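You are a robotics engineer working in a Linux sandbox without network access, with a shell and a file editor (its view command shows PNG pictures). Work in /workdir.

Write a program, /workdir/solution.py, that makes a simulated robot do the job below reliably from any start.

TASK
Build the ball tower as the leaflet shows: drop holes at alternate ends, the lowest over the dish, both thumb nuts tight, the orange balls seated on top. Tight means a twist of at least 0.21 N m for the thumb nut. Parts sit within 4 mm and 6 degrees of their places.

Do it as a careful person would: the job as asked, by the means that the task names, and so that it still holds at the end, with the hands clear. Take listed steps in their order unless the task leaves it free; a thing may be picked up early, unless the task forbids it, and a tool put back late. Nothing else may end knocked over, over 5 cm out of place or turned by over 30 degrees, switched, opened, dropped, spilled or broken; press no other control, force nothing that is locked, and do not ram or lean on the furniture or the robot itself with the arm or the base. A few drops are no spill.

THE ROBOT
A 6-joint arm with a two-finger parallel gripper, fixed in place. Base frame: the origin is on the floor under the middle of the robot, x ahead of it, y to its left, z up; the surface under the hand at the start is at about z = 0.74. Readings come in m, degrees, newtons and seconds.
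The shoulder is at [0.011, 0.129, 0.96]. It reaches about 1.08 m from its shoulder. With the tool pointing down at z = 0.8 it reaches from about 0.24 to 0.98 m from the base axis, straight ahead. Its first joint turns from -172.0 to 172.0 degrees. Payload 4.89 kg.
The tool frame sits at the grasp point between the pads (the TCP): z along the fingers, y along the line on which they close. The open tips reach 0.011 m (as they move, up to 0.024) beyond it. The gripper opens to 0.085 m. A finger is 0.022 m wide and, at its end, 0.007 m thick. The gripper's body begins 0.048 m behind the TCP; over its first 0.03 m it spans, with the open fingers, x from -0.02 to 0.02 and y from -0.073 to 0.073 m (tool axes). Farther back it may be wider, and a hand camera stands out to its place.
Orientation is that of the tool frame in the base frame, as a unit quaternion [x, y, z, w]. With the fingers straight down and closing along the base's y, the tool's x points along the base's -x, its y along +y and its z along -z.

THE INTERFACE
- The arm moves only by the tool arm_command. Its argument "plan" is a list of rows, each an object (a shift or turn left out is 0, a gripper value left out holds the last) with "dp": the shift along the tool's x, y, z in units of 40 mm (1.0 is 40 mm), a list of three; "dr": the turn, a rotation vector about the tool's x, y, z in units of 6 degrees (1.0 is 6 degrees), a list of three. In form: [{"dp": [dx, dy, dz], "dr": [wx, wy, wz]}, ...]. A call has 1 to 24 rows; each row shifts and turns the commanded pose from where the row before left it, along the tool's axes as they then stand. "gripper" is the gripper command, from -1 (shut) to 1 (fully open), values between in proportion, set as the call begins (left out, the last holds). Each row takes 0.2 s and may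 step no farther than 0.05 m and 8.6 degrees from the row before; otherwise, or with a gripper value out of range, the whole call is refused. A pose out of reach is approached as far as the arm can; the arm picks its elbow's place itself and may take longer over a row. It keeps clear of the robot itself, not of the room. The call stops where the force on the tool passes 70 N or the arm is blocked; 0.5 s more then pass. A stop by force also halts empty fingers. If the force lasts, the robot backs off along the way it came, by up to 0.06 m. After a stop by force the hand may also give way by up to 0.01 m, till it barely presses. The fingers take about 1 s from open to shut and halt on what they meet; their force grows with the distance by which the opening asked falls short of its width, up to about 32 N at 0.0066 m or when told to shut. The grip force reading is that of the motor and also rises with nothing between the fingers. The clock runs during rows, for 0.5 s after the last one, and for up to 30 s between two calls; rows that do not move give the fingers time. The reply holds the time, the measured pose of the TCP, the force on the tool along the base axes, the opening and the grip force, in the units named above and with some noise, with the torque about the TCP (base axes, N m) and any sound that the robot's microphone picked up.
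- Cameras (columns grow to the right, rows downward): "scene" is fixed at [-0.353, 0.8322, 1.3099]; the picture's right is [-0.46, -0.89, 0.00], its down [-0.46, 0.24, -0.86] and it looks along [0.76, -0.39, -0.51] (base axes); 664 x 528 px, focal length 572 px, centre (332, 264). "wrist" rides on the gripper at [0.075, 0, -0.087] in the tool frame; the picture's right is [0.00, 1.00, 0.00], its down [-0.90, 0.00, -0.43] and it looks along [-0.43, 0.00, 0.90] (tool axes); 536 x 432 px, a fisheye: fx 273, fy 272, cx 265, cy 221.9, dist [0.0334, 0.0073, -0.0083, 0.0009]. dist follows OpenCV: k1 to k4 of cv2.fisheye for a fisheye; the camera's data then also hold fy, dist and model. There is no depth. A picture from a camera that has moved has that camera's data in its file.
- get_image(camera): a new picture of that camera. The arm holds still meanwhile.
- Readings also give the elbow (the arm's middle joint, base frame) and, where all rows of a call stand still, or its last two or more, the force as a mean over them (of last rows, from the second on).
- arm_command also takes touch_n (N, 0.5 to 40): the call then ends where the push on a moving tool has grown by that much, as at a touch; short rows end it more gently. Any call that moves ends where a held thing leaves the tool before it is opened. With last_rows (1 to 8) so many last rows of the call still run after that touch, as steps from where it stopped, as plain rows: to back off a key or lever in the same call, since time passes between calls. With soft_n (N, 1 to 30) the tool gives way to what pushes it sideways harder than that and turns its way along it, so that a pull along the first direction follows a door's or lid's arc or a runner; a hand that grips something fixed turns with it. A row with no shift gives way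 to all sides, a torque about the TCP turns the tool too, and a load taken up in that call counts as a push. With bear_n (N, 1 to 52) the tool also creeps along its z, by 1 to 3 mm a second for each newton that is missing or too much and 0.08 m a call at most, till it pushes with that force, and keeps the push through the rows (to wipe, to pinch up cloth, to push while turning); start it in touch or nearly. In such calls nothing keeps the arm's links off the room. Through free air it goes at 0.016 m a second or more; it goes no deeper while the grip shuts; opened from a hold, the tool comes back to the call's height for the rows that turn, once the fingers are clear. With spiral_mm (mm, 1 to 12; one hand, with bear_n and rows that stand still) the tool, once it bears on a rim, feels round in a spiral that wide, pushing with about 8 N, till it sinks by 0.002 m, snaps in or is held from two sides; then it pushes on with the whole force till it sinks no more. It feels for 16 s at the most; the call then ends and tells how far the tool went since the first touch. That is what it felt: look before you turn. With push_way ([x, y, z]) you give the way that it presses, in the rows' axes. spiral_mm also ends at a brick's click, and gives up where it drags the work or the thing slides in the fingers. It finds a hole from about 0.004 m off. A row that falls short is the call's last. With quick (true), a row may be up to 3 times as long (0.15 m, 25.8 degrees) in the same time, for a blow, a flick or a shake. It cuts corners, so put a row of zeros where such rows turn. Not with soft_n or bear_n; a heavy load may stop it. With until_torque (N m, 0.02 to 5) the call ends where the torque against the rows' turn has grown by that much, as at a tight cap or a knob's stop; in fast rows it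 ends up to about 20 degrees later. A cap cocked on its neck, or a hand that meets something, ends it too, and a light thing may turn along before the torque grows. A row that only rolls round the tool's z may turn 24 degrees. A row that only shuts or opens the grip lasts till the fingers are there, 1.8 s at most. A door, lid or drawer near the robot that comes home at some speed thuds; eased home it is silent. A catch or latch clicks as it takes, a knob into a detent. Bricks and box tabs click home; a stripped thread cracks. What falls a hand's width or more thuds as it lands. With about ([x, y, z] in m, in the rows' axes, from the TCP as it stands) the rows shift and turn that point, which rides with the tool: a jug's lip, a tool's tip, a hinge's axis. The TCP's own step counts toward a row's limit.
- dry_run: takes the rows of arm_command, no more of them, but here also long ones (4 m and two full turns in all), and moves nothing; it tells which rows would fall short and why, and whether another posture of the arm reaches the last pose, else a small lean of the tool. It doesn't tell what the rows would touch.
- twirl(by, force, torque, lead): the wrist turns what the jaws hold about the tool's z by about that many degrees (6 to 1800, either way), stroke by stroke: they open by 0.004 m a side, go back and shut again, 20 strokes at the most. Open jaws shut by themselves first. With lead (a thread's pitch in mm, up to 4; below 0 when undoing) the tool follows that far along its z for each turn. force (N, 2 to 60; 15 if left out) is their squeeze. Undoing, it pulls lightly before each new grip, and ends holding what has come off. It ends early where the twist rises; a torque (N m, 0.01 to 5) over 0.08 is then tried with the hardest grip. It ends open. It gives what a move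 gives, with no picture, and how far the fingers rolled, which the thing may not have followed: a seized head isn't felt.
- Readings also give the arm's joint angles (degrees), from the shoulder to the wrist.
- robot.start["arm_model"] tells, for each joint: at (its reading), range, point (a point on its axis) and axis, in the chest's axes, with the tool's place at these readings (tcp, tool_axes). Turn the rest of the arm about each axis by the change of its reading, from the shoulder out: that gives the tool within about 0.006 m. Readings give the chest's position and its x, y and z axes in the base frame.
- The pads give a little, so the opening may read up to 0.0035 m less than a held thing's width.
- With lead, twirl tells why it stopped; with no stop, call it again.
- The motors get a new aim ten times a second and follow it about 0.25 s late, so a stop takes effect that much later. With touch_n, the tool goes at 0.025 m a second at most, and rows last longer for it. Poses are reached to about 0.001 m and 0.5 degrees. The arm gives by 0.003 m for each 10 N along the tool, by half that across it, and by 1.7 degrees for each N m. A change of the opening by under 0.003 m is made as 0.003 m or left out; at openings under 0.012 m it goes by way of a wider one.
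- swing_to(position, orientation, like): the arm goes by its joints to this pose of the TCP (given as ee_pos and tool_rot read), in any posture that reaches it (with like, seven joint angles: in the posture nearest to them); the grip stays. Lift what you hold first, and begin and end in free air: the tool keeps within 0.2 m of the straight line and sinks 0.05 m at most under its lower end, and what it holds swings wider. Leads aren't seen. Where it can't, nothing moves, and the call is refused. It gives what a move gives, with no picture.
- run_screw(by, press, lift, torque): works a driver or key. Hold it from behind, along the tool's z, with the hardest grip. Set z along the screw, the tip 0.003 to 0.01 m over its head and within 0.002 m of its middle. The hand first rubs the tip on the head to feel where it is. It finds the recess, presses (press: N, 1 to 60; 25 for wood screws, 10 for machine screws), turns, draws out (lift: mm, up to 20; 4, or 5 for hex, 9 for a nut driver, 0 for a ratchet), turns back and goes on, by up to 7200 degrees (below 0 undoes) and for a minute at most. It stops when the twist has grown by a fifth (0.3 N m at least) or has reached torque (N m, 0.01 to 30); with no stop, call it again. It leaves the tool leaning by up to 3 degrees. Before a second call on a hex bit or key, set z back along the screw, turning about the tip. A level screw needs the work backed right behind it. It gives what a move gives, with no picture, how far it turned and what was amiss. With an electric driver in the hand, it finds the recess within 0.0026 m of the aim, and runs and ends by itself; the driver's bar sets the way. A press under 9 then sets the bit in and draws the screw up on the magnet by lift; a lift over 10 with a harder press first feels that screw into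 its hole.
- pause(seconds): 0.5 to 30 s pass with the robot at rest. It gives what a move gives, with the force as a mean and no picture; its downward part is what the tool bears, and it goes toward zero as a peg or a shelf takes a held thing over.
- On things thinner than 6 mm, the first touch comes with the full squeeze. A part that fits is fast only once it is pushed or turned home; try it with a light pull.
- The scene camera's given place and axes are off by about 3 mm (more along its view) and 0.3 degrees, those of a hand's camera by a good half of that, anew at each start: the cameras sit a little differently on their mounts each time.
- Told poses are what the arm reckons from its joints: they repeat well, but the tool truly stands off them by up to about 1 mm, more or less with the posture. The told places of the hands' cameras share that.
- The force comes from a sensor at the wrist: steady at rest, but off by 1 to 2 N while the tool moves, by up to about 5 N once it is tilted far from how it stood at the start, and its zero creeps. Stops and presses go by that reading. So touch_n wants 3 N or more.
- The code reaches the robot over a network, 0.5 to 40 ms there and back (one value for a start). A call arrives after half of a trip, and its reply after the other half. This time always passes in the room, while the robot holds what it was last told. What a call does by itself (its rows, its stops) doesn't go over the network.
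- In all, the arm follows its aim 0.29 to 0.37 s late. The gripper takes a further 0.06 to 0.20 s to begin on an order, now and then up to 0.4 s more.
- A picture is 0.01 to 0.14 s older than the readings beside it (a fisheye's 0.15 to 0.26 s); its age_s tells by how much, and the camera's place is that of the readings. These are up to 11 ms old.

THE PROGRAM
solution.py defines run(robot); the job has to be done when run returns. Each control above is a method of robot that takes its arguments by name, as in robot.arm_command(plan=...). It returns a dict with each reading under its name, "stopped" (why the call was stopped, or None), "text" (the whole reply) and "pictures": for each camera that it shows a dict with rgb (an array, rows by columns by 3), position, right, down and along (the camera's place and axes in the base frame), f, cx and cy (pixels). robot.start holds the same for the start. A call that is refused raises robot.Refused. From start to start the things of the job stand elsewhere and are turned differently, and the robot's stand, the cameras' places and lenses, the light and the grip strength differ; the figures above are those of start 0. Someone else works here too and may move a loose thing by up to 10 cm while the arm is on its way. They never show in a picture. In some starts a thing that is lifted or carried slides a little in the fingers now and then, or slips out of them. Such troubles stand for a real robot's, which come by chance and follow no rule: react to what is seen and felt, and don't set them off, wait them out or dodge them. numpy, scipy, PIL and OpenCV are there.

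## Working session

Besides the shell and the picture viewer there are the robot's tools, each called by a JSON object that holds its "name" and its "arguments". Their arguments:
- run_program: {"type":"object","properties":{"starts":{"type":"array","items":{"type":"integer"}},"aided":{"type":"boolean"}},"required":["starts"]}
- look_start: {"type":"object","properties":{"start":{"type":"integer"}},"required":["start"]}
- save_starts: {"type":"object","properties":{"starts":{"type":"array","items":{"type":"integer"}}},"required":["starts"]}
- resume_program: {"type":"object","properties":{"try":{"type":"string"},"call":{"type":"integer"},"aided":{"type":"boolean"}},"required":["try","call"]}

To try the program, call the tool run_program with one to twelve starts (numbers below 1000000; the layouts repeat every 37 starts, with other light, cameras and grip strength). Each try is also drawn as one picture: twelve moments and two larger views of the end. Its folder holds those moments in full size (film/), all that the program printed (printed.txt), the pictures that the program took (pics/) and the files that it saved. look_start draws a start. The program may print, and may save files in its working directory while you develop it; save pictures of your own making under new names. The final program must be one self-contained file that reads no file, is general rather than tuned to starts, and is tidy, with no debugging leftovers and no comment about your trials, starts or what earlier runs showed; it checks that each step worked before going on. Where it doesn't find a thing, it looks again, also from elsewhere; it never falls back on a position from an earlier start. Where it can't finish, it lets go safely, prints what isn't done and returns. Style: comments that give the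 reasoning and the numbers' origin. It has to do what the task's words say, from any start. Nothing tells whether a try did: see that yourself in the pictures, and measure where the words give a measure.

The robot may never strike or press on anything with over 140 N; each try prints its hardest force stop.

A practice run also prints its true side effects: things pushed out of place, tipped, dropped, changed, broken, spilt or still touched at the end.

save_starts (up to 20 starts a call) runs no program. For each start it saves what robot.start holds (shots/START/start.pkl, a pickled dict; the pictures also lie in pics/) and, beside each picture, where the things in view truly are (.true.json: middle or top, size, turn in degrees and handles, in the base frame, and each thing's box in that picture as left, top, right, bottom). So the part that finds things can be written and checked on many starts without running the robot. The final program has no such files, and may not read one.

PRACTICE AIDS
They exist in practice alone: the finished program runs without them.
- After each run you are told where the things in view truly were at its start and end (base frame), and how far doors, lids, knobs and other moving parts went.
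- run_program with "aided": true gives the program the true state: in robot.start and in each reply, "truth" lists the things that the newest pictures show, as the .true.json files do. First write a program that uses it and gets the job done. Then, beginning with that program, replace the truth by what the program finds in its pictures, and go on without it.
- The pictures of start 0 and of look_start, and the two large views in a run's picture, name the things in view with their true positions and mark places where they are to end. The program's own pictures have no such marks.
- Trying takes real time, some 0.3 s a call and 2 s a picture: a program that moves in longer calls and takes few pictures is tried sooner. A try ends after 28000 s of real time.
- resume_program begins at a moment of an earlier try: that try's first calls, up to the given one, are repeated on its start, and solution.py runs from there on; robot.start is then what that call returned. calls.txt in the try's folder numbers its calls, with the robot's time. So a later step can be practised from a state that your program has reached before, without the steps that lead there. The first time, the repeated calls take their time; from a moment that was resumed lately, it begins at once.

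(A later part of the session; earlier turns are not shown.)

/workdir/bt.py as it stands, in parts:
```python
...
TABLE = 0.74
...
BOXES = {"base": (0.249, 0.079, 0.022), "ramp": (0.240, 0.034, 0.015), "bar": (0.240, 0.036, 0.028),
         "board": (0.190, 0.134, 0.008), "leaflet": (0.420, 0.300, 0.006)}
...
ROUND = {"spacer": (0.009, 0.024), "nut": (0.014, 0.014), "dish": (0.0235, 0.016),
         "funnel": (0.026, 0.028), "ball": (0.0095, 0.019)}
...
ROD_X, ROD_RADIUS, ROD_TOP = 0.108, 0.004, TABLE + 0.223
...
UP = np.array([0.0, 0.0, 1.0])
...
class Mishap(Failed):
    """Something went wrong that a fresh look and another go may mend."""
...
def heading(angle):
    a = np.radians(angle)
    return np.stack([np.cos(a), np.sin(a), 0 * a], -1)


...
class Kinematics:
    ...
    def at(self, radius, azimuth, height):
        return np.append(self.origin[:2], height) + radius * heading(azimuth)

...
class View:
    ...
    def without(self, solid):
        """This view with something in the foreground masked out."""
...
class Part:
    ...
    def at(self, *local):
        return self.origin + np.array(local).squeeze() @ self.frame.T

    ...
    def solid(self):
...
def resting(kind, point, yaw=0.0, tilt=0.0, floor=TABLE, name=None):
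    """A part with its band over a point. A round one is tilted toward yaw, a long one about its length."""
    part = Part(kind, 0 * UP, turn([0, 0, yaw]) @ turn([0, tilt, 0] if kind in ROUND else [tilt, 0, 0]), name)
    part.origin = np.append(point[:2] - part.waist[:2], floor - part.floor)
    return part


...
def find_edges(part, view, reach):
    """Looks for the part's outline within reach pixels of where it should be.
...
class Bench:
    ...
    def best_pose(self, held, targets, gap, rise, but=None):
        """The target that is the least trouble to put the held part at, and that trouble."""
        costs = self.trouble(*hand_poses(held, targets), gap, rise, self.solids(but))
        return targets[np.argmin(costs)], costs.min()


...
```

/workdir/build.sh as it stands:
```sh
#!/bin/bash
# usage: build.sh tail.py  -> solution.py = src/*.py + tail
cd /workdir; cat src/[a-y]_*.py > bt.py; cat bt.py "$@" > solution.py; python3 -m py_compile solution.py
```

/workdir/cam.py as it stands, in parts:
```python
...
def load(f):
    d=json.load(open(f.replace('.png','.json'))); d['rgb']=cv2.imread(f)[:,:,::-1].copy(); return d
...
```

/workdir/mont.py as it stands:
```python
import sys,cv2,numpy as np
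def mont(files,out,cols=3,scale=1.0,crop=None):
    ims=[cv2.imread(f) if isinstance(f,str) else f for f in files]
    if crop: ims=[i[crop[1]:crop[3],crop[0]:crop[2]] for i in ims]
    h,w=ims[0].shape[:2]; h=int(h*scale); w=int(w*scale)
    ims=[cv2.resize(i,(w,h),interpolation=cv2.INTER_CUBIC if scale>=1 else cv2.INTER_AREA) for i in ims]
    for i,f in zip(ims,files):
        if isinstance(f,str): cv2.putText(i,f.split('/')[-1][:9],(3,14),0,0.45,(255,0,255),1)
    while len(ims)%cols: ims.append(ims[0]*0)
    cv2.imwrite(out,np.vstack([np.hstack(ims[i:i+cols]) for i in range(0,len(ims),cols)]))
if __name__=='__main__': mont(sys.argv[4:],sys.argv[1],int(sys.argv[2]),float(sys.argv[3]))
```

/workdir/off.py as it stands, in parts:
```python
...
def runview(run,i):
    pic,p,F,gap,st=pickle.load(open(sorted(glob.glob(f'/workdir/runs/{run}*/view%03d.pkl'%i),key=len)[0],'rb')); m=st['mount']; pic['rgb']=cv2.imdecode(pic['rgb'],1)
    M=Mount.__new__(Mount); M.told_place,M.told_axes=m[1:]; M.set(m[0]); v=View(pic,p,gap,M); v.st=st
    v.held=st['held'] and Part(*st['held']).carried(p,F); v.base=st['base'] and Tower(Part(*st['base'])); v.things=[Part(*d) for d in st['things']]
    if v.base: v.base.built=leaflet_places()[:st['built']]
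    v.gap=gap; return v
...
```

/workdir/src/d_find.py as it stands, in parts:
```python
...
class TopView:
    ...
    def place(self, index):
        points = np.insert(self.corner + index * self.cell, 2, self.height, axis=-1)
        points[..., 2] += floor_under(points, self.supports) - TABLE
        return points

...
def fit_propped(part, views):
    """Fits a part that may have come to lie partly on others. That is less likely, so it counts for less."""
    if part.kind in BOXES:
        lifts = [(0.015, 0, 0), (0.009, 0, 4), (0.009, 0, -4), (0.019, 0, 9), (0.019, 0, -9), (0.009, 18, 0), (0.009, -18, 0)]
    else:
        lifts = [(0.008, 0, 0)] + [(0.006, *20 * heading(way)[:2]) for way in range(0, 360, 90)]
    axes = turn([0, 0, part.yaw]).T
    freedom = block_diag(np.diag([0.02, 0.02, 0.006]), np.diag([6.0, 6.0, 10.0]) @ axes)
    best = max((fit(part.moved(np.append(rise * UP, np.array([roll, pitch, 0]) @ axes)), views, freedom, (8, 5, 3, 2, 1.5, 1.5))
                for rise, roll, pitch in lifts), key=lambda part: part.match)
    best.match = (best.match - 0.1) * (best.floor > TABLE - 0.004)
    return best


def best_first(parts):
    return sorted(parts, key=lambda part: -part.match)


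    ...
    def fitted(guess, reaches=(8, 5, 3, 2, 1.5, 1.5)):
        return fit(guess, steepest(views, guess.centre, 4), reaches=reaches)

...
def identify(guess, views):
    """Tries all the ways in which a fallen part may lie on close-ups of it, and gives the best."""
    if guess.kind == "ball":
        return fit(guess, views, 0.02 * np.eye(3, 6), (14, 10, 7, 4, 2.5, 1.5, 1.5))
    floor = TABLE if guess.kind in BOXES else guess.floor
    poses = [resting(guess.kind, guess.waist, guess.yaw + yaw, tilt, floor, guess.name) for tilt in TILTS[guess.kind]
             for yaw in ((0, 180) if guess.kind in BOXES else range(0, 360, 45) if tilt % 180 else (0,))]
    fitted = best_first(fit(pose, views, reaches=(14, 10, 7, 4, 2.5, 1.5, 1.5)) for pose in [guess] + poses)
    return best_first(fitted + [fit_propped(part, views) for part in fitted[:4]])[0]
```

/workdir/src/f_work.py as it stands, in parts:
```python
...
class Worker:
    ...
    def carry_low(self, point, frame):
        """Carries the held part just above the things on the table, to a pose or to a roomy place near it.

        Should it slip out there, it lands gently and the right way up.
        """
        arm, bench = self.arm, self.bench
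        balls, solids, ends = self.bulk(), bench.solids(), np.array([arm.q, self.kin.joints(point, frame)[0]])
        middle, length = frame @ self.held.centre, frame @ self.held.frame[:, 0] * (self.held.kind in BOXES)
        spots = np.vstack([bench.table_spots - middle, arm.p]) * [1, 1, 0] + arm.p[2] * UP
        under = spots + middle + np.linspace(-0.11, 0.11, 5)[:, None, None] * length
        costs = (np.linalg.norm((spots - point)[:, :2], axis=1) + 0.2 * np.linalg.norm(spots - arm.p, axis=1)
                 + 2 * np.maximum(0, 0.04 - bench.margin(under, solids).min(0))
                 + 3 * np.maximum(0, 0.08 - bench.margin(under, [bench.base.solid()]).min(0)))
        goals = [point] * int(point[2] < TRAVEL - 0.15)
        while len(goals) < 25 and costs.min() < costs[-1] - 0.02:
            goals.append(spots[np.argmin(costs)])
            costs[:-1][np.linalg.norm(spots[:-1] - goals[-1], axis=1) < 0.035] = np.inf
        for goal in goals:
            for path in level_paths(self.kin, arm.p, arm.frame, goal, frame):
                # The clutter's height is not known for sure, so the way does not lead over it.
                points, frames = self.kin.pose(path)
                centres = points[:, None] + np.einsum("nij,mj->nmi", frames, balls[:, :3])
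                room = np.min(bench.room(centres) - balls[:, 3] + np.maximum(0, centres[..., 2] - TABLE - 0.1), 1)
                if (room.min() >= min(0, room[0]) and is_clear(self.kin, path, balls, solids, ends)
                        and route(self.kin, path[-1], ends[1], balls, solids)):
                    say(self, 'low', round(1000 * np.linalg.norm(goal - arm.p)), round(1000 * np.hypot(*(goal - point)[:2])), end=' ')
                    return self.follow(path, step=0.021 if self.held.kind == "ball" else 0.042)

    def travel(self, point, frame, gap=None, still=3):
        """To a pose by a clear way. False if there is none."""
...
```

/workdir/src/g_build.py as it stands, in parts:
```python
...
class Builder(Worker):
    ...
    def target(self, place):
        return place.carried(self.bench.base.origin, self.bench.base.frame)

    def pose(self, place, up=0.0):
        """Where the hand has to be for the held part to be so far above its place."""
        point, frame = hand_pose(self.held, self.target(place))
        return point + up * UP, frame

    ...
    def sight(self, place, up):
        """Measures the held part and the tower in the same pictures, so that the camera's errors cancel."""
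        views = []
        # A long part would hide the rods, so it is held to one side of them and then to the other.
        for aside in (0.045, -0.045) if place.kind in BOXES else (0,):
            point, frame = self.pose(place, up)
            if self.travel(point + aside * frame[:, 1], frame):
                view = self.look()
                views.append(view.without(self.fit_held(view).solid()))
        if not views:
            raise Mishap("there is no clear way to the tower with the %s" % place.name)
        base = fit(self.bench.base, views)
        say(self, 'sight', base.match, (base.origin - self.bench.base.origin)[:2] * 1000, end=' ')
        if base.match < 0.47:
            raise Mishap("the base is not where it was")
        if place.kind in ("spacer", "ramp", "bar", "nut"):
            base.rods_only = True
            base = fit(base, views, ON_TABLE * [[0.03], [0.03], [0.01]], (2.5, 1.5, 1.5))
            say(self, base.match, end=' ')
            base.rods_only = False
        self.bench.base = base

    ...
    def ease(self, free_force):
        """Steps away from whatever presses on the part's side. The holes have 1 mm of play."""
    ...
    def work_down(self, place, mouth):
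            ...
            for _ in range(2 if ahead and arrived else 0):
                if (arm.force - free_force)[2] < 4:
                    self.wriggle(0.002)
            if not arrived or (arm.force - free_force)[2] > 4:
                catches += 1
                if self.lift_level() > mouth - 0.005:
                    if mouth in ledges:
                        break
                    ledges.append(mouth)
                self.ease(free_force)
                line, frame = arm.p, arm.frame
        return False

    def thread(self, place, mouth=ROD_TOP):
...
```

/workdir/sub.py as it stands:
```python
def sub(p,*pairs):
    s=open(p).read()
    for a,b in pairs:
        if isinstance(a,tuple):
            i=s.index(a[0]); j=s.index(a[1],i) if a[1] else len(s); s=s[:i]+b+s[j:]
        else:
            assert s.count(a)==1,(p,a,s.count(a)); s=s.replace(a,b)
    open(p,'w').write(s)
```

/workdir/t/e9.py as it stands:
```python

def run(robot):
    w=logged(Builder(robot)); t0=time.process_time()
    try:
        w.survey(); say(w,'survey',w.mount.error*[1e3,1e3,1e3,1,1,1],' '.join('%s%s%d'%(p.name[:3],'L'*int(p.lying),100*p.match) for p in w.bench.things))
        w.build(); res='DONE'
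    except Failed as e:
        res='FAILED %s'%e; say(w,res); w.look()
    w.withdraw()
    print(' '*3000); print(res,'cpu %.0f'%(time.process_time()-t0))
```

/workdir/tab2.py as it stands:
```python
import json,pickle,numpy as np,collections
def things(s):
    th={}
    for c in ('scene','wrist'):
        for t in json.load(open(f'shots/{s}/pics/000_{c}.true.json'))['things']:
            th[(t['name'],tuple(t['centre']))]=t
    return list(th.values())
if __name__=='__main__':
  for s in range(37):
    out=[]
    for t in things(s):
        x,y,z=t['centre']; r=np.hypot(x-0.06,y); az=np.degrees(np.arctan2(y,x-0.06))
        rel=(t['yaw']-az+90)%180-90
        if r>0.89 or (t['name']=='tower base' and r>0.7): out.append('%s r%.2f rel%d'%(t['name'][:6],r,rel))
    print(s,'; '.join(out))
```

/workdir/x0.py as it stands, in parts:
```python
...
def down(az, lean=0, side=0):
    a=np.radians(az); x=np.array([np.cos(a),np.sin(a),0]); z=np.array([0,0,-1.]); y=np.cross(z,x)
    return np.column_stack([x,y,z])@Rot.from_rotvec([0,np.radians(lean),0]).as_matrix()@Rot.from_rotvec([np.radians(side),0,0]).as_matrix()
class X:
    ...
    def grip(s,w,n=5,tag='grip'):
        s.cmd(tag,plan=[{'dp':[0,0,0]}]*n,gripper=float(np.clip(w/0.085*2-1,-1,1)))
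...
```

View /workdir/v/a.png

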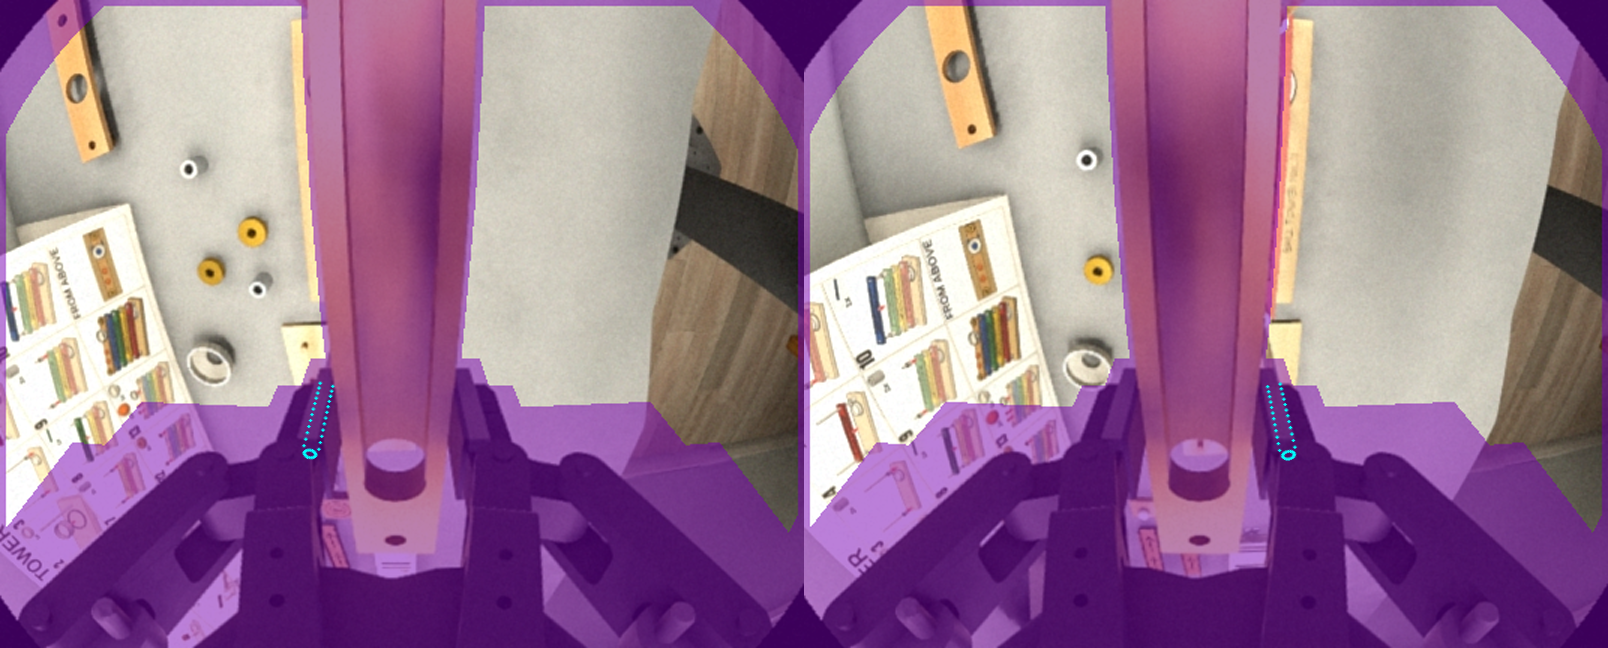

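```bash
cd /workdir && cat > t/q2.py <<'E'
import sys; sys.path.insert(0,'/workdir')
from off import *
for d in sorted(glob.glob('runs/05[01]_*')):
    out=[]
    for f in sorted(glob.glob(d+'/view*.pkl')):
        pic,p,F,gap,st=pickle.load(open(f,'rb'))
        if not st['held'] or st['held'][0] not in BOXES or p[2]<1.0: continue
        v=runview(d[5:],int(f[-7:-4])); b=v.base; b.rods_only=True
        if (b.origin-p)@F[:,1]<.03: continue
        w=v.without(v.held.solid()); e=find_edges(b,w,1.5)[0]
        x=max((b.at(x,0,ROD_TOP-TABLE)-p)@F[:,0] for x in (-ROD_X,ROD_X)); s=np.sign(b.frame[:,0]@F[:,0])
        out.append('%d:%d/%d'%(x*1000,np.sum(e[:,0]*s>0),np.sum(e[:,0]*s<0)))
    print(d[5:],*out)
E
python3 t/q2.py
```

```text
050_start13 102:40/0 104:40/0 110:40/0 108:40/0 107:33/0
050_start51 101:40/0 103:40/0 108:40/0
050_start52 125:40/0 122:40/0 107:40/0 108:40/0 111:32/0
050_start54 104:40/0 129:31/0 109:40/0 106:40/0 107:32/0
050_start55 102:40/0 102:40/0 108:40/0 103:40/0 113:33/0
050_start56 127:33/0 103:40/0 142:9/0 107:40/0 108:34/0
050_start57 103:40/0 126:33/0 108:40/0 110:40/0 90:34/0
050_start58 102:40/0 102:40/0 108:40/0 104:40/0 108:34/0
051_start100 103:40/0 103:40/0 107:40/0 107:40/0 107:34/0
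051_start101 68:40/0 58:40/0 50:40/0 47:40/0 36:40/0 36:40/0 35:40/0 24:40/0 73:40/0 103:40/0 95:40/0 90:40/0 86:40/0 115:32/0
051_start102 103:40/0 103:40/0 108:40/0 107:40/0 109:34/0
051_start104 102:40/0 103:40/0 127:36/0 104:40/0 116:32/0
051_start108
051_start78 101:40/0 102:40/0 109:40/0 107:40/0 107:33/0
051_start96 103:40/0 102:40/0 107:40/0 107:40/0 107:33/0
051_start97 103:40/0 147:0/0 146:0/0 146:0/0 146:0/0 108:39/0 108:35/0 107:33/0
```

```bash
cd /workdir && cp -r src src_051 && python3 - <<'E'
from sub import sub
sub('src/d_find.py',
("""        lifts = [(0.008, 0, 0)] + [(0.006, *20 * heading(way)[:2]) for way in range(0, 360, 90)]""",
"""        lifts = [(rise, 0, 0) for rise in (0.008, 0.015, 0.024)]
        lifts += [(rise, *slope * heading(way)[:2]) for rise, slope in ((0.006, 20), (0.009, 35)) for way in range(0, 360, 90)]"""),
("""    return best_first(fitted + [fit_propped(part, views) for part in fitted[:4]])[0]""",
"""    # On top of another part, one that is the right way up may match worse than the others do at first.
    return best_first(fitted + [fit_propped(part, views) for part in fitted[:4] + poses[:1 + (guess.kind in BOXES)]])[0]"""))
sub('src/g_build.py',
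("""            point, frame = self.pose(place, up)
            if self.travel(point + aside * frame[:, 1], frame):""",
"""            point, frame = self.pose(place, up)
            # The picture ends 0.13 m from the tool's axis, and the rod on the camera's side has to be well within it.
            farthest = max((self.bench.base.at(x, 0, ROD_TOP - TABLE) - point) @ frame[:, 0] for x in (-ROD_X, ROD_X))
            ahead = max(0, farthest - 0.11) * (place.kind in BOXES)
            if self.travel(point + aside * frame[:, 1] + ahead * np.cross(UP, frame[:, 1]), frame):"""),
("""                    ledges.append(mouth)
                self.ease(free_force)""",
"""                    ledges.append(mouth)
                # After each swing the hand has to lean more, till in the end it would meet a rod on the way down.
                if place.kind in BOXES and self.bench.best_pose(self.held, [self.target(place)], arm.gap, 0.03)[1] == np.inf:
                    raise Mishap("the %s has swung too far in the fingers" % place.name)
                self.ease(free_force)"""))
sub('src/f_work.py',
("""        Should it slip out there, it lands gently and the right way up.
""","""        Should it slip out there, it lands gently. A round one would roll on, so it is carried slowly.
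"""),
("""step=0.021 if self.held.kind == "ball" else 0.042)""","""step=0.012 if self.held.kind in ROUND else 0.03)"""))
E
./build.sh t/dev.py t/e9.py; python3 - <<'E'
from off import *
import time
V=[runview('051_start108',i) for i in (36,37,38,39)]
for g in (resting('dish',np.array([.69388,.51327,0]),0,180),resting('dish',np.array([.69388,.51327,0]),0,0)):
    t=time.time(); p=identify(g,V); print(p.centre*1000,p.tilt,p.match,p.floor,time.time()-t)
E
```

```text
[693.74 512.54 762.13] 0.2900846845588054 0.5202555423219519 0.7540124478088392 2.5932936668395996
[693.74 512.55 762.13] 0.2834098064303229 0.5197471557593218 0.7540131920522917 2.6710269451141357
```

```bash
cd /workdir && python3 - <<'E'
from sub import sub
sub('src/g_build.py',
("""                if place.kind in BOXES and self.bench.best_pose(self.held, [self.target(place)], arm.gap, 0.03)[1] == np.inf:
                    raise Mishap""","""                _, trouble = self.bench.best_pose(self.held, [self.target(place)], self.grip.opening, mouth - seat)
                if place.kind in BOXES and trouble == np.inf:
                    raise Mishap"""))
E
cat t/e12.py; cat resume.txt
```

```text
def run(robot):
    """dev: resume from /workdir/resume.txt: start -> (folder, view, recover first?, parts to add)"""
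    s=int(os.getcwd().split('start')[1].split('_')[0]); folder,v,rec,more=eval(open('/workdir/resume.txt').read())[s]
    w=restore(logged(Builder(Again(robot))),'/workdir/runs/%s_start%d'%(folder,s),v); b=w.bench; t0=time.process_time(); res='DONE'
    try:
        if rec:
            w.held=None
            b.things=[p for p in b.things if not (isinstance(rec,str) and p.name==rec)]
            w.recover(w.missing()[0])
        for place in w.missing()[:more]: w.build_in(place)
    except Failed as e:
        res='FAILED %s'%e; say(w,res); w.look()
    print(' '*3000); print(res,'cpu %.0f'%(time.process_time()-t0))
{39:['funnel','dish','ball','bar'],43:['funnel','bar','dish'],44:['funnel','red'],40:['green','funnel','dish']}
```

```bash
cd /workdir && echo "{108:('051',18,'dish',3)}" > resume.txt && ./build.sh t/dev.py t/e12.py
```

```text
(no output)
```

{"name": "resume_program", "arguments": {"try": "051_start108", "call": 46, "aided": true}}

```text
start 108: the program ran to its end; ended at 395 s after 121 calls; force stops 0; side effects: none; picture: runs/052_start108/film.png
truly, at the start (base frame, m): tower base middle [0.59, 0.429, 0.851], turned -41.0 degrees; catch dish middle [0.445, 0.835, 0.748], turned -170.0 degrees; metal spacer middle [0.458, 0.521, 0.752], turned -172.0 degrees; metal spacer middle [0.412, 0.369, 0.752], turned 118.0 degrees; red tower ramp middle [0.798, 0.231, 0.747], turned -49.0 degrees; metal spacer middle [0.391, 0.433, 0.752], turned 166.0 degrees; metal spacer middle [0.605, 0.298, 0.752], turned 52.0 degrees; yellow tower ramp middle [0.848, 0.392, 0.747], turned -43.0 degrees; metal spacer middle [0.237, 0.739, 0.752], turned 142.0 degrees; metal spacer middle [0.484, 0.374, 0.752], turned 152.0 degrees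; green tower ramp middle [0.659, 0.131, 0.747], turned -47.0 degrees; metal spacer middle [0.387, 0.602, 0.76], turned 155.0 degrees; metal spacer middle [0.352, 0.784, 0.752], turned 46.0 degrees; blue tower ramp middle [1.014, 0.458, 0.747], turned -63.0 degrees; top bar middle [0.995, 0.339, 0.754], turned 138.0 degrees; orange ball middle [0.261, 0.62, 0.749], turned -30.0 degrees
truly, at the end (base frame, m): tower base middle [0.59, 0.429, 0.851], turned -41.0 degrees; catch dish middle [0.641, 0.385, 0.769], turned -18.0 degrees; metal spacer middle [0.458, 0.521, 0.752], turned -172.0 degrees; metal spacer middle [0.508, 0.499, 0.773], turned 119.0 degrees; red tower ramp middle [0.798, 0.231, 0.747], turned -49.0 degrees; metal spacer middle [0.672, 0.357, 0.773], turned 121.0 degrees; metal spacer middle [0.605, 0.298, 0.752], turned 52.0 degrees; yellow tower ramp middle [0.848, 0.392, 0.747], turned -43.0 degrees; metal spacer middle [0.237, 0.739, 0.752], turned 142.0 degrees; metal spacer middle [0.484, 0.374, 0.752], turned 152.0 degrees; green tower ramp middle [0.659, 0.131, 0.747], turned -47.0 degrees; metal spacer middle [0.387, 0.602, 0.76], turned 155.0 degrees; metal spacer middle [0.352, 0.784, 0.752], turned 46.0 degrees; blue tower ramp middle [1.014, 0.458, 0.747], turned -63.0 degrees; top bar middle [0.995, 0.339, 0.754], turned 138.0 degrees; orange ball middle [0.261, 0.62, 0.749], turned -30.0 degrees
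                                                                                                                                                                                                                                                                                                                                                                                                                                                                                                                                                                                                                                                                                                                                                                                                                                                                                                                                                                                                                                                                                                                                                                                                                                                                                                                                                                                                                                                                                                                                                                                                                                                                                                                                                                                                                                                                                                                                                                                                                                                                                                                                                                                                                                                                                                                                                                                                                                                                                                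                                                                                       
DONE cpu 22
```

```bash
cd /workdir && sed -i "s/print(' '\*3000); print(res/print(' '*1600); print(res/" t/e9.py t/e12.py && ./build.sh t/dev.py t/e9.py
```

```text
(no output)
```

{"name": "run_program", "arguments": {"starts": [98,99,103,105,106,107,109,110,145,82], "aided": true}}

```text
start 98: the program ran to its end; ended at 906 s after 511 calls; force stops 0; side effects: none; picture: runs/053_start98/film.png
truly, at the start (base frame, m): tower base middle [0.282, -0.492, 0.851], turned 106.0 degrees; catch dish middle [0.679, -0.768, 0.748], turned 64.0 degrees; metal spacer middle [0.513, -0.519, 0.752], turned 61.0 degrees; metal spacer middle [0.351, -0.771, 0.752], turned 18.0 degrees; red tower ramp middle [0.061, -0.946, 0.747], turned 161.0 degrees; metal spacer middle [0.44, -0.584, 0.752], turned 76.0 degrees; metal spacer middle [0.393, -0.703, 0.752], turned -79.0 degrees; yellow tower ramp middle [0.061, -0.757, 0.747], turned -180.0 degrees; metal spacer middle [0.616, -0.727, 0.752], turned 143.0 degrees; metal spacer middle [0.762, -0.554, 0.752], turned -119.0 degrees; green tower ramp middle [-0.032, -0.422, 0.747], turned 144.0 degrees; metal spacer middle [0.534, -0.576, 0.76], turned 66.0 degrees; metal spacer middle [0.456, -0.531, 0.752], turned -174.0 degrees; blue tower ramp middle [0.061, -0.637, 0.747], turned -19.0 degrees; top bar middle [0.036, -0.822, 0.754], turned 177.0 degrees; orange ball middle [0.737, -0.5, 0.749], turned -118.0 degrees
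truly, at the end (base frame, m): tower base middle [0.282, -0.492, 0.851], turned 106.0 degrees; catch dish middle [0.264, -0.427, 0.769], turned -85.0 degrees; metal spacer middle [0.252, -0.388, 0.773], turned 30.0 degrees; metal spacer middle [0.253, -0.388, 0.851], turned -8.0 degrees; red tower ramp middle [0.282, -0.492, 0.792], turned 106.0 degrees; metal spacer middle [0.312, -0.596, 0.812], turned 77.0 degrees; metal spacer middle [0.312, -0.596, 0.851], turned -85.0 degrees; yellow tower ramp middle [0.282, -0.492, 0.831], turned -74.0 degrees; metal spacer middle [0.616, -0.727, 0.752], turned 143.0 degrees; metal spacer middle [0.762, -0.554, 0.752], turned -119.0 degrees; green tower ramp middle [-0.032, -0.422, 0.747], turned 144.0 degrees; metal spacer middle [0.252, -0.388, 0.812], turned 38.0 degrees; metal spacer middle [0.311, -0.595, 0.773], turned -178.0 degrees; blue tower ramp middle [0.061, -0.637, 0.747], turned -19.0 degrees; top bar middle [0.036, -0.822, 0.754], turned 177.0 degrees; orange ball middle [0.737, -0.5, 0.749], turned -118.0 degrees
array([0.11, 0.1 , 0.  ])) missing ramp 1 [(array([ -32.08, -421.72,  747.5 ]), 0, 0.8, 134)] | t822 c448 v117
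inspect green [ -32.08 -421.72  747.5 ] 0 0.8 4 -> (array([ -31.52, -421.82,  747.5 ]), 0, 0.82) | t839 c463 v121
take green 0 [0. 0.] 0.84 [ 0.03 -0.12] gap 24.1 0.0 LOST at [ 0.01 -0.45  0.99] Trying again, since the green is not in the fingers.
MISHAP | t850 c471 v122
tower (0.6953357590011734, array([ 0.06, -0.16,  0.  ])) missing ramp 1 [(array([ -31.89, -421.89,  747.5 ]), 0, 0.84, 134)] | t875 c487 v128
inspect green [ -31.89 -421.89  747.5 ] 0 0.84 4 -> (array([ -31.83, -421.91,  747.5 ]), 0, 0.85) | t890 c500 v132
take green 0 [0. 0.] 0.86 [0.11 0.16] gap 24.1 0.1 LOST at [-0.01 -0.45  0.9 ] Trying again, since the green is not in the fingers.
MISHAP | t902 c507 v133
FAILED the green could not be built in | t902 c507 v133
                                                                                                                                                                                                                                                                                                                                                                                                                                                                                                                                                                                                                                                                                                                                                                                                                                                                                                                                                                                                                                                                                                                                                                                                                                                                                                                                                                                                                                                                                                                                                                                                                                                                
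FAILED the green could not be built in cpu 100

start 99: the program ran to its end; ended at 1358 s after 496 calls; force stops 0; side effects: none; picture: runs/053_start99/film.png
truly, at the start (base frame, m): tower base middle [0.576, 0.441, 0.851], turned -45.0 degrees; catch dish middle [0.451, 0.801, 0.748], turned -39.0 degrees; metal spacer middle [0.554, 0.65, 0.752], turned -100.0 degrees; metal spacer middle [0.438, 0.898, 0.752], turned 109.0 degrees; red tower ramp middle [0.777, 0.248, 0.747], turned -32.0 degrees; metal spacer middle [0.399, 0.432, 0.752], turned 13.0 degrees; metal spacer middle [0.624, 0.539, 0.752], turned -172.0 degrees; yellow tower ramp middle [0.835, 0.396, 0.747], turned -40.0 degrees; metal spacer middle [0.43, 0.352, 0.752], turned 26.0 degrees; metal spacer middle [0.459, 0.393, 0.752], turned -51.0 degrees; green tower ramp middle [0.599, 0.204, 0.747], turned 163.0 degrees; metal spacer middle [0.663, 0.474, 0.752], turned 78.0 degrees; metal spacer middle [0.209, 0.687, 0.752], turned 125.0 degrees; blue tower ramp middle [0.844, 0.295, 0.747], turned 137.0 degrees; top bar middle [0.91, 0.526, 0.754], turned -177.0 degrees; orange ball middle [0.336, 0.659, 0.755], turned 130.0 degrees
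truly, at the end (base frame, m): tower base middle [0.575, 0.441, 0.851], turned -45.0 degrees; catch dish middle [0.624, 0.393, 0.769], turned -100.0 degrees; metal spacer middle [0.499, 0.517, 0.89], turned -111.0 degrees; metal spacer middle [0.652, 0.365, 0.89], turned 113.0 degrees; red tower ramp middle [0.575, 0.442, 0.792], turned -45.0 degrees; metal spacer middle [0.652, 0.365, 0.773], turned 21.0 degrees; metal spacer middle [0.652, 0.364, 0.851], turned 173.0 degrees; yellow tower ramp middle [0.576, 0.441, 0.831], turned 135.0 degrees; metal spacer middle [0.499, 0.517, 0.773], turned 28.0 degrees; metal spacer middle [0.499, 0.517, 0.812], turned -19.0 degrees; green tower ramp middle [0.575, 0.442, 0.87], turned -45.0 degrees; metal spacer middle [0.499, 0.517, 0.851], turned 98.0 degrees; metal spacer middle [0.651, 0.365, 0.812], turned 77.0 degrees; blue tower ramp middle [0.576, 0.441, 0.909], turned 135.0 degrees; top bar middle [0.575, 0.441, 0.931], turned -45.0 degrees; orange ball middle [0.531, 0.485, 0.951], turned 23.0 degrees
14 119 held 0.72 [-0.    0.03  0.01] [-0.   -0.01  0.  ] sight 0.64 [ 0.13 -0.09] rest 0.2 | t1256 c446 v91

 SEATED ball 0.55/0.6  | t1260 c449 v92
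take ball 0 [0. 0.] 0.69 [-0.45  0.41] gap 18.7 23.9 held 0.76 [-0.21  0.52 -0.  ] [-0.05 -0.   -0.  ] low 227 131 held 0.7 [-0.   -0.05  0.24] [ 0. -0.  0.] sight 0.68 [0.1  0.56] rest -0.23 | t1296 c464 v95

 SEATED ball 0.60/0.5  | t1299 c467 v96
take funnel 0 [6. 0.] 0.77 [-0.02  0.33] gap 49.9 27.6 held 0.51 [ 0.03  0.46 -0.59] [ 0.12 -0.16  0.01] low 216 164 held 0.63 [-0.02 -0.01  0.04] [ 0.11 -0.1   0.01] sight 0.85 [-0.24 -0.66] settle 0 [-0.22  0.22] 0.0 
   down 0.27 [-0.31  0.11  1.12] False 
 SEATED funnel 0.82/0.1  | t1335 c485 v100
tower (0.6385407746605565, array([ 0.17, -0.09,  0.  ])) 
 SEATED ball 0.77/0.3  | t1353 c493 v104

 SEATED ball 0.78/0.3  | t1353 c493 v104

 SEATED funnel 0.81/0.4  | t1353 c493 v104
                                                                                                                                                                                                                                                                                                                                                                                                                                                                                                                                                                                                                                                                                                                                                                                                                                                                                                                                                                                                                                                                                                                                                                                                                                                                                                                                                                                                                                                                                                                                                                                                                                                                
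DONE cpu 47

start 103: the program ran to its end; ended at 1544 s after 602 calls; force stops 0; side effects: none; picture: runs/053_start103/film.png
truly, at the start (base frame, m): tower base middle [0.499, 0.266, 0.851], turned -118.0 degrees; catch dish middle [0.376, 0.708, 0.748], turned -65.0 degrees; metal spacer middle [0.256, 0.348, 0.752], turned 133.0 degrees; metal spacer middle [0.41, 0.383, 0.752], turned 99.0 degrees; red tower ramp middle [0.763, 0.158, 0.747], turned -46.0 degrees; metal spacer middle [0.274, 0.522, 0.76], turned 169.0 degrees; metal spacer middle [0.512, 0.449, 0.752], turned -36.0 degrees; yellow tower ramp middle [0.864, 0.21, 0.747], turned -45.0 degrees; metal spacer middle [0.618, 0.47, 0.752], turned 60.0 degrees; metal spacer middle [0.533, 0.607, 0.752], turned 75.0 degrees; green tower ramp middle [0.562, 0.051, 0.747], turned -95.0 degrees; metal spacer middle [0.62, 0.402, 0.752], turned -9.0 degrees; metal spacer middle [0.406, 0.614, 0.752], turned -44.0 degrees; blue tower ramp middle [0.802, 0.194, 0.747], turned 134.0 degrees; top bar middle [0.802, 0.414, 0.754], turned 61.0 degrees; orange ball middle [0.306, 0.676, 0.749], turned -55.0 degrees
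truly, at the end (base frame, m): tower base middle [0.499, 0.266, 0.851], turned -117.0 degrees; catch dish middle [0.467, 0.205, 0.769], turned -17.0 degrees; metal spacer middle [0.548, 0.362, 0.773], turned 99.0 degrees; metal spacer middle [0.449, 0.17, 0.773], turned 79.0 degrees; red tower ramp middle [0.499, 0.267, 0.792], turned -117.0 degrees; metal spacer middle [0.547, 0.362, 0.812], turned 145.0 degrees; metal spacer middle [0.448, 0.17, 0.812], turned -74.0 degrees; yellow tower ramp middle [0.498, 0.266, 0.831], turned 62.0 degrees; metal spacer middle [0.548, 0.363, 0.89], turned 29.0 degrees; metal spacer middle [0.449, 0.17, 0.89], turned 35.0 degrees; green tower ramp middle [0.499, 0.266, 0.87], turned -117.0 degrees; metal spacer middle [0.548, 0.362, 0.851], turned -11.0 degrees; metal spacer middle [0.449, 0.17, 0.851], turned -86.0 degrees; blue tower ramp middle [0.499, 0.266, 0.909], turned 63.0 degrees; top bar middle [0.499, 0.266, 0.931], turned -117.0 degrees; orange ball middle [0.527, 0.321, 0.951], turned -112.0 degrees
held 0.76 [-0.    0.03  0.04] [-0.   -0.01  0.  ] sight 0.83 [ 0.19 -0.58] rest 0.37 | t1428 c546 v133

 SEATED ball 0.72/0.3  | t1431 c549 v134
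take ball 0 [0. 0.] 0.76 [-0.79  0.07] gap 18.8 25.5 held 0.74 [-0.39  0.24  0.  ] [-0.01 -0.    0.  ] low 316 121 held 0.75 [-0.    0.09  0.01] [-0.01 -0.01  0.  ] sight 0.78 [0.14 0.16] rest -0.02 | t1472 c566 v137

 SEATED ball 0.72/0.1  | t1476 c569 v138
take funnel 0 [0. 0.] 0.78 [-0.33  0.57] gap 51.6 25.4 held 0.59 [-0.01  0.37 -0.44] [ 0.04 -0.36 -0.  ] low 350 122 held 0.72 [-0.   -0.04 -0.01] [ 0.04 -0.06  0.  ] sight 0.69 [-0.1   0.56] settle 3 [0.43 0.12] -0.0 
   down -0.17 [0.02 0.18 0.67] False 
 SEATED funnel 0.81/0.1  | t1521 c591 v142
tower (0.69459232464865, array([ 0.26, -0.73,  0.  ])) 
 SEATED ball 0.84/0.5  | t1538 c599 v146

 SEATED ball 0.82/0.5  | t1538 c599 v146

 SEATED funnel 0.81/0.6  | t1538 c599 v146
                                                                                                                                                                                                                                                                                                                                                                                                                                                                                                                                                                                                                                                                                                                                                                                                                                                                                                                                                                                                                                                                                                                                                                                                                                                                                                                                                                                                                                                                                                                                                                                                                                                                
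DONE cpu 69

start 105: the program ran to its end; ended at 1298 s after 477 calls; force stops 0; side effects: none; picture: runs/053_start105/film.png
truly, at the start (base frame, m): tower base middle [0.458, 0.31, 0.851], turned -132.0 degrees; catch dish middle [0.458, 0.724, 0.748], turned -105.0 degrees; metal spacer middle [0.455, 0.588, 0.76], turned -81.0 degrees; metal spacer middle [0.633, 0.382, 0.752], turned 143.0 degrees; red tower ramp middle [0.807, 0.092, 0.747], turned 129.0 degrees; metal spacer middle [0.506, 0.633, 0.752], turned 99.0 degrees; metal spacer middle [0.597, 0.262, 0.752], turned -156.0 degrees; yellow tower ramp middle [0.94, 0.215, 0.747], turned -47.0 degrees; metal spacer middle [0.387, 0.407, 0.752], turned -61.0 degrees; metal spacer middle [0.673, 0.312, 0.752], turned -126.0 degrees; green tower ramp middle [0.565, 0.094, 0.747], turned -51.0 degrees; metal spacer middle [0.453, 0.455, 0.76], turned -163.0 degrees; metal spacer middle [0.267, 0.534, 0.752], turned -100.0 degrees; blue tower ramp middle [0.867, 0.169, 0.747], turned 124.0 degrees; top bar middle [0.94, 0.45, 0.754], turned 78.0 degrees; orange ball middle [0.308, 0.485, 0.749], turned -3.0 degrees
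truly, at the end (base frame, m): tower base middle [0.458, 0.31, 0.851], turned -132.0 degrees; catch dish middle [0.412, 0.259, 0.769], turned -147.0 degrees; metal spacer middle [0.531, 0.39, 0.89], turned -132.0 degrees; metal spacer middle [0.385, 0.23, 0.851], turned 126.0 degrees; red tower ramp middle [0.458, 0.31, 0.792], turned -132.0 degrees; metal spacer middle [0.385, 0.23, 0.89], turned 86.0 degrees; metal spacer middle [0.53, 0.39, 0.812], turned -107.0 degrees; yellow tower ramp middle [0.458, 0.309, 0.831], turned 48.0 degrees; metal spacer middle [0.53, 0.389, 0.773], turned -56.0 degrees; metal spacer middle [0.53, 0.39, 0.851], turned -125.0 degrees; green tower ramp middle [0.458, 0.309, 0.87], turned -132.0 degrees; metal spacer middle [0.385, 0.23, 0.812], turned -175.0 degrees; metal spacer middle [0.386, 0.23, 0.773], turned -129.0 degrees; blue tower ramp middle [0.457, 0.31, 0.909], turned 48.0 degrees; top bar middle [0.457, 0.31, 0.931], turned -132.0 degrees; orange ball middle [0.472, 0.326, 0.951], turned 0.0 degrees
0 held 0.66 [ 0.    0.11 -0.07] [-0.01 -0.01 -0.  ] sight 0.68 [-0.91 -0.1 ] rest 0.74 | t1205 c426 v88

 SEATED ball 0.78/0.3  | t1209 c429 v89
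take ball 0 [12.  0.] 0.83 [0.   0.95] gap 18.8 34.0 held 0.72 [-0.46  0.17 -0.1 ] [-0.02 -0.   -0.  ] low 90 121 held 0.65 [-0.03  0.04  0.11] [-0.   -0.01 -0.  ] sight 0.62 [-0.02  0.48] rest -0.03 | t1239 c444 v92

 SEATED ball 0.72/0.3  | t1243 c447 v93
take funnel 0 [12.  0.] 0.84 [0.8  0.44] gap 50.4 36.0 held 0.59 [ 0.02  0.23 -0.28] [-0.08 -0.23 -0.02] low 25 258 held 0.63 [-0.06 -0.07  0.08] [ 0.08 -0.12  0.02] sight 0.76 [ 0.59 -0.72] settle 0 [ 0.05 -0.31] -0.0 
   down 0.07 [0.04 0.44 1.04] False 
 SEATED funnel 0.81/0.5  | t1275 c465 v97
tower (0.6548917557595573, array([-0.72, -0.01,  0.  ])) 
 SEATED ball 0.83/1.1  | t1293 c474 v101

 SEATED ball 0.84/0.9  | t1293 c474 v101

 SEATED funnel 0.80/1.5  | t1293 c474 v101
                                                                                                                                                                                                                                                                                                                                                                                                                                                                                                                                                                                                                                                                                                                                                                                                                                                                                                                                                                                                                                                                                                                                                                                                                                                                                                                                                                                                                                                                                                                                                                                                                                                                
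DONE cpu 43

start 106: the program ran to its end; ended at 1396 s after 523 calls; force stops 0; side effects: none; picture: runs/053_start106/film.png
truly, at the start (base frame, m): tower base middle [0.468, 0.367, 0.851], turned -61.0 degrees; catch dish middle [0.452, 0.786, 0.748], turned -128.0 degrees; metal spacer middle [0.602, 0.553, 0.752], turned 38.0 degrees; metal spacer middle [0.634, 0.606, 0.752], turned -4.0 degrees; red tower ramp middle [0.786, 0.261, 0.747], turned -48.0 degrees; metal spacer middle [0.208, 0.761, 0.752], turned 174.0 degrees; metal spacer middle [0.677, 0.367, 0.752], turned 96.0 degrees; yellow tower ramp middle [0.836, 0.387, 0.747], turned -48.0 degrees; metal spacer middle [0.535, 0.752, 0.752], turned -111.0 degrees; metal spacer middle [0.284, 0.493, 0.752], turned 36.0 degrees; green tower ramp middle [0.607, 0.115, 0.747], turned 67.0 degrees; metal spacer middle [0.399, 0.853, 0.752], turned -141.0 degrees; metal spacer middle [0.607, 0.662, 0.752], turned 178.0 degrees; blue tower ramp middle [0.863, 0.273, 0.747], turned 135.0 degrees; top bar middle [0.897, 0.534, 0.754], turned -72.0 degrees; orange ball middle [0.284, 0.586, 0.749], turned -57.0 degrees
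truly, at the end (base frame, m): tower base middle [0.468, 0.367, 0.851], turned -61.0 degrees; catch dish middle [0.501, 0.307, 0.769], turned -55.0 degrees; metal spacer middle [0.416, 0.462, 0.812], turned 84.0 degrees; metal spacer middle [0.416, 0.461, 0.851], turned -11.0 degrees; red tower ramp middle [0.469, 0.367, 0.792], turned -61.0 degrees; metal spacer middle [0.52, 0.272, 0.812], turned 128.0 degrees; metal spacer middle [0.52, 0.273, 0.773], turned 145.0 degrees; yellow tower ramp middle [0.468, 0.367, 0.831], turned 118.0 degrees; metal spacer middle [0.416, 0.462, 0.89], turned -116.0 degrees; metal spacer middle [0.417, 0.462, 0.773], turned 6.0 degrees; green tower ramp middle [0.468, 0.368, 0.87], turned -61.0 degrees; metal spacer middle [0.52, 0.272, 0.89], turned 120.0 degrees; metal spacer middle [0.52, 0.272, 0.851], turned 142.0 degrees; blue tower ramp middle [0.468, 0.367, 0.909], turned 119.0 degrees; top bar middle [0.468, 0.367, 0.931], turned -61.0 degrees; orange ball middle [0.457, 0.387, 0.951], turned 2.0 degrees
0.75 [-0.    0.02  0.01] [-0.   -0.01  0.  ] sight 0.78 [-0.38 -0.23] rest 0.29 | t1307 c475 v100

 SEATED ball 0.81/0.3  | t1310 c478 v101
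take ball 0 [12.  0.] 0.78 [-0.6   0.27] gap 18.8 20.5 held 0.73 [0.3  0.32 0.07] [-0.03  0.   -0.01] low 150 139 held 0.67 [-0.02  0.02  0.05] [-0.   -0.01  0.  ] sight 0.71 [-0.24  0.73] rest 1.05 | t1342 c493 v104

 SEATED ball 0.82/0.7  | t1345 c496 v105
take funnel 0 [0. 0.] 0.74 [-0.01 -0.09] gap 52.0 22.2 held 0.6 [-0.12  0.39 -0.01] [-0.12 -0.44  0.  ] low 183 126 held 0.7 [-0.    0.07 -0.04] [-0.07 -0.1  -0.  ] sight 0.81 [ 0.48 -0.3 ] settle 0 [-0.16  0.23] -0.0 
   down -0.55 [ 0.82  0.05 -0.43] False 
 SEATED funnel 0.86/0.5  | t1380 c514 v109
tower (0.7282759127575588, array([ 0.05, -0.26,  0.  ])) 
 SEATED ball 0.82/0.3  | t1391 c520 v112

 SEATED ball 0.85/0.3  | t1391 c520 v112

 SEATED funnel 0.87/0.6  | t1391 c520 v112
                                                                                                                                                                                                                                                                                                                                                                                                                                                                                                                                                                                                                                                                                                                                                                                                                                                                                                                                                                                                                                                                                                                                                                                                                                                                                                                                                                                                                                                                                                                                                                                                                                                                
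DONE cpu 53

start 107: the program ran to its end; ended at 1743 s after 638 calls; force stops 0; side effects: none; picture: runs/053_start107/film.png
truly, at the start (base frame, m): tower base middle [0.46, 0.377, 0.851], turned -135.0 degrees; catch dish middle [0.337, 0.874, 0.748], turned -92.0 degrees; metal spacer middle [0.462, 0.575, 0.752], turned 84.0 degrees; metal spacer middle [0.489, 0.517, 0.752], turned 176.0 degrees; red tower ramp middle [0.688, 0.314, 0.747], turned -46.0 degrees; metal spacer middle [0.64, 0.613, 0.752], turned -76.0 degrees; metal spacer middle [0.475, 0.637, 0.752], turned -69.0 degrees; yellow tower ramp middle [0.812, 0.416, 0.747], turned -46.0 degrees; metal spacer middle [0.284, 0.563, 0.752], turned -95.0 degrees; metal spacer middle [0.373, 0.816, 0.752], turned -64.0 degrees; green tower ramp middle [0.644, 0.164, 0.747], turned -15.0 degrees; metal spacer middle [0.405, 0.848, 0.752], turned -10.0 degrees; metal spacer middle [0.289, 0.489, 0.752], turned -82.0 degrees; blue tower ramp middle [0.783, 0.355, 0.747], turned 135.0 degrees; top bar middle [0.945, 0.466, 0.754], turned -18.0 degrees; orange ball middle [0.212, 0.821, 0.749], turned 103.0 degrees
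truly, at the end (base frame, m): tower base middle [0.46, 0.376, 0.851], turned -135.0 degrees; catch dish middle [0.412, 0.328, 0.769], turned -45.0 degrees; metal spacer middle [0.383, 0.3, 0.812], turned 48.0 degrees; metal spacer middle [0.537, 0.453, 0.812], turned 172.0 degrees; red tower ramp middle [0.461, 0.377, 0.792], turned -135.0 degrees; metal spacer middle [0.385, 0.3, 0.851], turned -81.0 degrees; metal spacer middle [0.536, 0.453, 0.851], turned -83.0 degrees; yellow tower ramp middle [0.46, 0.375, 0.831], turned 45.0 degrees; metal spacer middle [0.384, 0.3, 0.773], turned -137.0 degrees; metal spacer middle [0.536, 0.454, 0.89], turned -72.0 degrees; green tower ramp middle [0.46, 0.376, 0.87], turned -135.0 degrees; metal spacer middle [0.384, 0.299, 0.89], turned -33.0 degrees; metal spacer middle [0.536, 0.453, 0.773], turned -130.0 degrees; blue tower ramp middle [0.46, 0.377, 0.909], turned 45.0 degrees; top bar middle [0.46, 0.376, 0.93], turned -135.0 degrees; orange ball middle [0.504, 0.42, 0.951], turned 73.0 degrees
eld 0.69 [-0.01  0.07  0.16] [-0.   -0.01  0.  ] sight 0.79 [-0.1   0.21] rest 0.12 | t1632 c585 v137

 SEATED ball 0.66/0.4  | t1635 c588 v138
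take ball 0 [0. 0.] 0.74 [-0.27  1.01] gap 18.7 32.4 held 0.63 [-0.16  0.29  0.01] [-0.02 -0.    0.  ] low 372 126 held 0.71 [-0.01  0.01  0.03] [-0.   -0.01  0.  ] sight 0.73 [0.27 0.01] rest 0.67 | t1675 c604 v141

 SEATED ball 0.64/0.3  | t1679 c607 v142
take funnel 0 [0. 0.] 0.79 [0.04 0.81] gap 51.6 38.2 held 0.59 [-0.02  0.18 -0.52] [ 0.28 -0.32 -0.  ] low 333 130 held 0.66 [-0.02  0.07  0.02] [-0.03 -0.07  0.  ] sight 0.76 [-0.18  0.29] settle 0 [0.19 0.14] 0.0 
   down -0.01 [-0.28 -0.27  0.92] False 
 SEATED funnel 0.84/0.1  | t1718 c626 v146
tower (0.6296839365509648, array([ 0.07, -0.55,  0.  ])) 
 SEATED ball 0.81/0.2  | t1738 c635 v150

 SEATED ball 0.85/0.3  | t1738 c635 v150

 SEATED funnel 0.73/0.4  | t1738 c635 v150
                                                                                                                                                                                                                                                                                                                                                                                                                                                                                                                                                                                                                                                                                                                                                                                                                                                                                                                                                                                                                                                                                                                                                                                                                                                                                                                                                                                                                                                                                                                                                                                                                                                                
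DONE cpu 80

start 109: the program ran to its end; ended at 1361 s after 494 calls; force stops 0; side effects: none; picture: runs/053_start109/film.png
truly, at the start (base frame, m): tower base middle [0.462, 0.399, 0.851], turned -43.0 degrees; catch dish middle [0.393, 0.679, 0.748], turned -30.0 degrees; metal spacer middle [0.352, 0.371, 0.752], turned -45.0 degrees; metal spacer middle [0.136, 0.658, 0.752], turned -107.0 degrees; red tower ramp middle [0.485, 0.113, 0.747], turned -36.0 degrees; metal spacer middle [0.568, 0.523, 0.752], turned -42.0 degrees; metal spacer middle [0.237, 0.499, 0.752], turned -72.0 degrees; yellow tower ramp middle [0.684, 0.349, 0.747], turned -36.0 degrees; metal spacer middle [0.437, 0.539, 0.752], turned -33.0 degrees; metal spacer middle [0.302, 0.761, 0.752], turned -15.0 degrees; green tower ramp middle [0.66, 0.148, 0.747], turned 114.0 degrees; metal spacer middle [0.043, 0.498, 0.752], turned -83.0 degrees; metal spacer middle [0.287, 0.544, 0.76], turned 34.0 degrees; blue tower ramp middle [0.89, 0.398, 0.747], turned -58.0 degrees; top bar middle [0.794, 0.384, 0.754], turned -47.0 degrees; orange ball middle [0.136, 0.725, 0.749], turned -148.0 degrees
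truly, at the end (base frame, m): tower base middle [0.462, 0.399, 0.851], turned -43.0 degrees; catch dish middle [0.511, 0.353, 0.769], turned 2.0 degrees; metal spacer middle [0.384, 0.474, 0.773], turned -50.0 degrees; metal spacer middle [0.54, 0.325, 0.851], turned -169.0 degrees; red tower ramp middle [0.462, 0.399, 0.792], turned -44.0 degrees; metal spacer middle [0.383, 0.473, 0.89], turned -38.0 degrees; metal spacer middle [0.384, 0.474, 0.812], turned -75.0 degrees; yellow tower ramp middle [0.462, 0.4, 0.831], turned 137.0 degrees; metal spacer middle [0.384, 0.474, 0.851], turned -2.0 degrees; metal spacer middle [0.54, 0.325, 0.89], turned -60.0 degrees; green tower ramp middle [0.461, 0.399, 0.87], turned -43.0 degrees; metal spacer middle [0.54, 0.325, 0.773], turned -135.0 degrees; metal spacer middle [0.54, 0.325, 0.812], turned -20.0 degrees; blue tower ramp middle [0.462, 0.399, 0.909], turned 136.0 degrees; top bar middle [0.462, 0.399, 0.931], turned -44.0 degrees; orange ball middle [0.417, 0.442, 0.951], turned 94.0 degrees
9 held 0.71 [-0.01 -0.02  0.12] [ 0.   -0.01  0.  ] sight 0.66 [-0.16 -0.14] rest -0.41 | t1253 c441 v91

 SEATED ball 0.74/0.0  | t1257 c444 v92
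take ball 0 [0. 0.] 0.81 [-0.62  0.53] gap 18.7 35.7 held 0.59 [-0.    0.35 -0.49] [-0.02 -0.01  0.  ] low 369 135 held 0.71 [-0.01  0.07  0.16] [-0.   -0.01  0.  ] sight 0.66 [0.15 0.88] rest 0.63 | t1298 c461 v95

 SEATED ball 0.77/0.5  | t1302 c464 v96
take funnel 0 [0. 0.] 0.83 [-0.08  0.22] gap 51.3 33.8 held 0.7 [-0.11  0.35 -0.  ] [ 0.02 -0.33 -0.  ] low 129 119 held 0.63 [-0.02  0.11 -0.01] [-0.14 -0.16  0.  ] sight 0.78 [-0.12 -1.28] settle 1 [ 0.08 -0.29] 0.0 
   down -0.49 [ 0.08 -0.01  0.53] False 
 SEATED funnel 0.80/0.2  | t1338 c483 v100
tower (0.7377274678472722, array([0.18, 0.14, 0.  ])) 
 SEATED ball 0.80/0.5  | t1356 c491 v104

 SEATED ball 0.82/0.6  | t1356 c491 v104

 SEATED funnel 0.79/0.9  | t1356 c491 v104
                                                                                                                                                                                                                                                                                                                                                                                                                                                                                                                                                                                                                                                                                                                                                                                                                                                                                                                                                                                                                                                                                                                                                                                                                                                                                                                                                                                                                                                                                                                                                                                                                                                                
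DONE cpu 46

start 110: the program ran to its end; ended at 1458 s after 547 calls; force stops 0; side effects: none; picture: runs/053_start110/film.png
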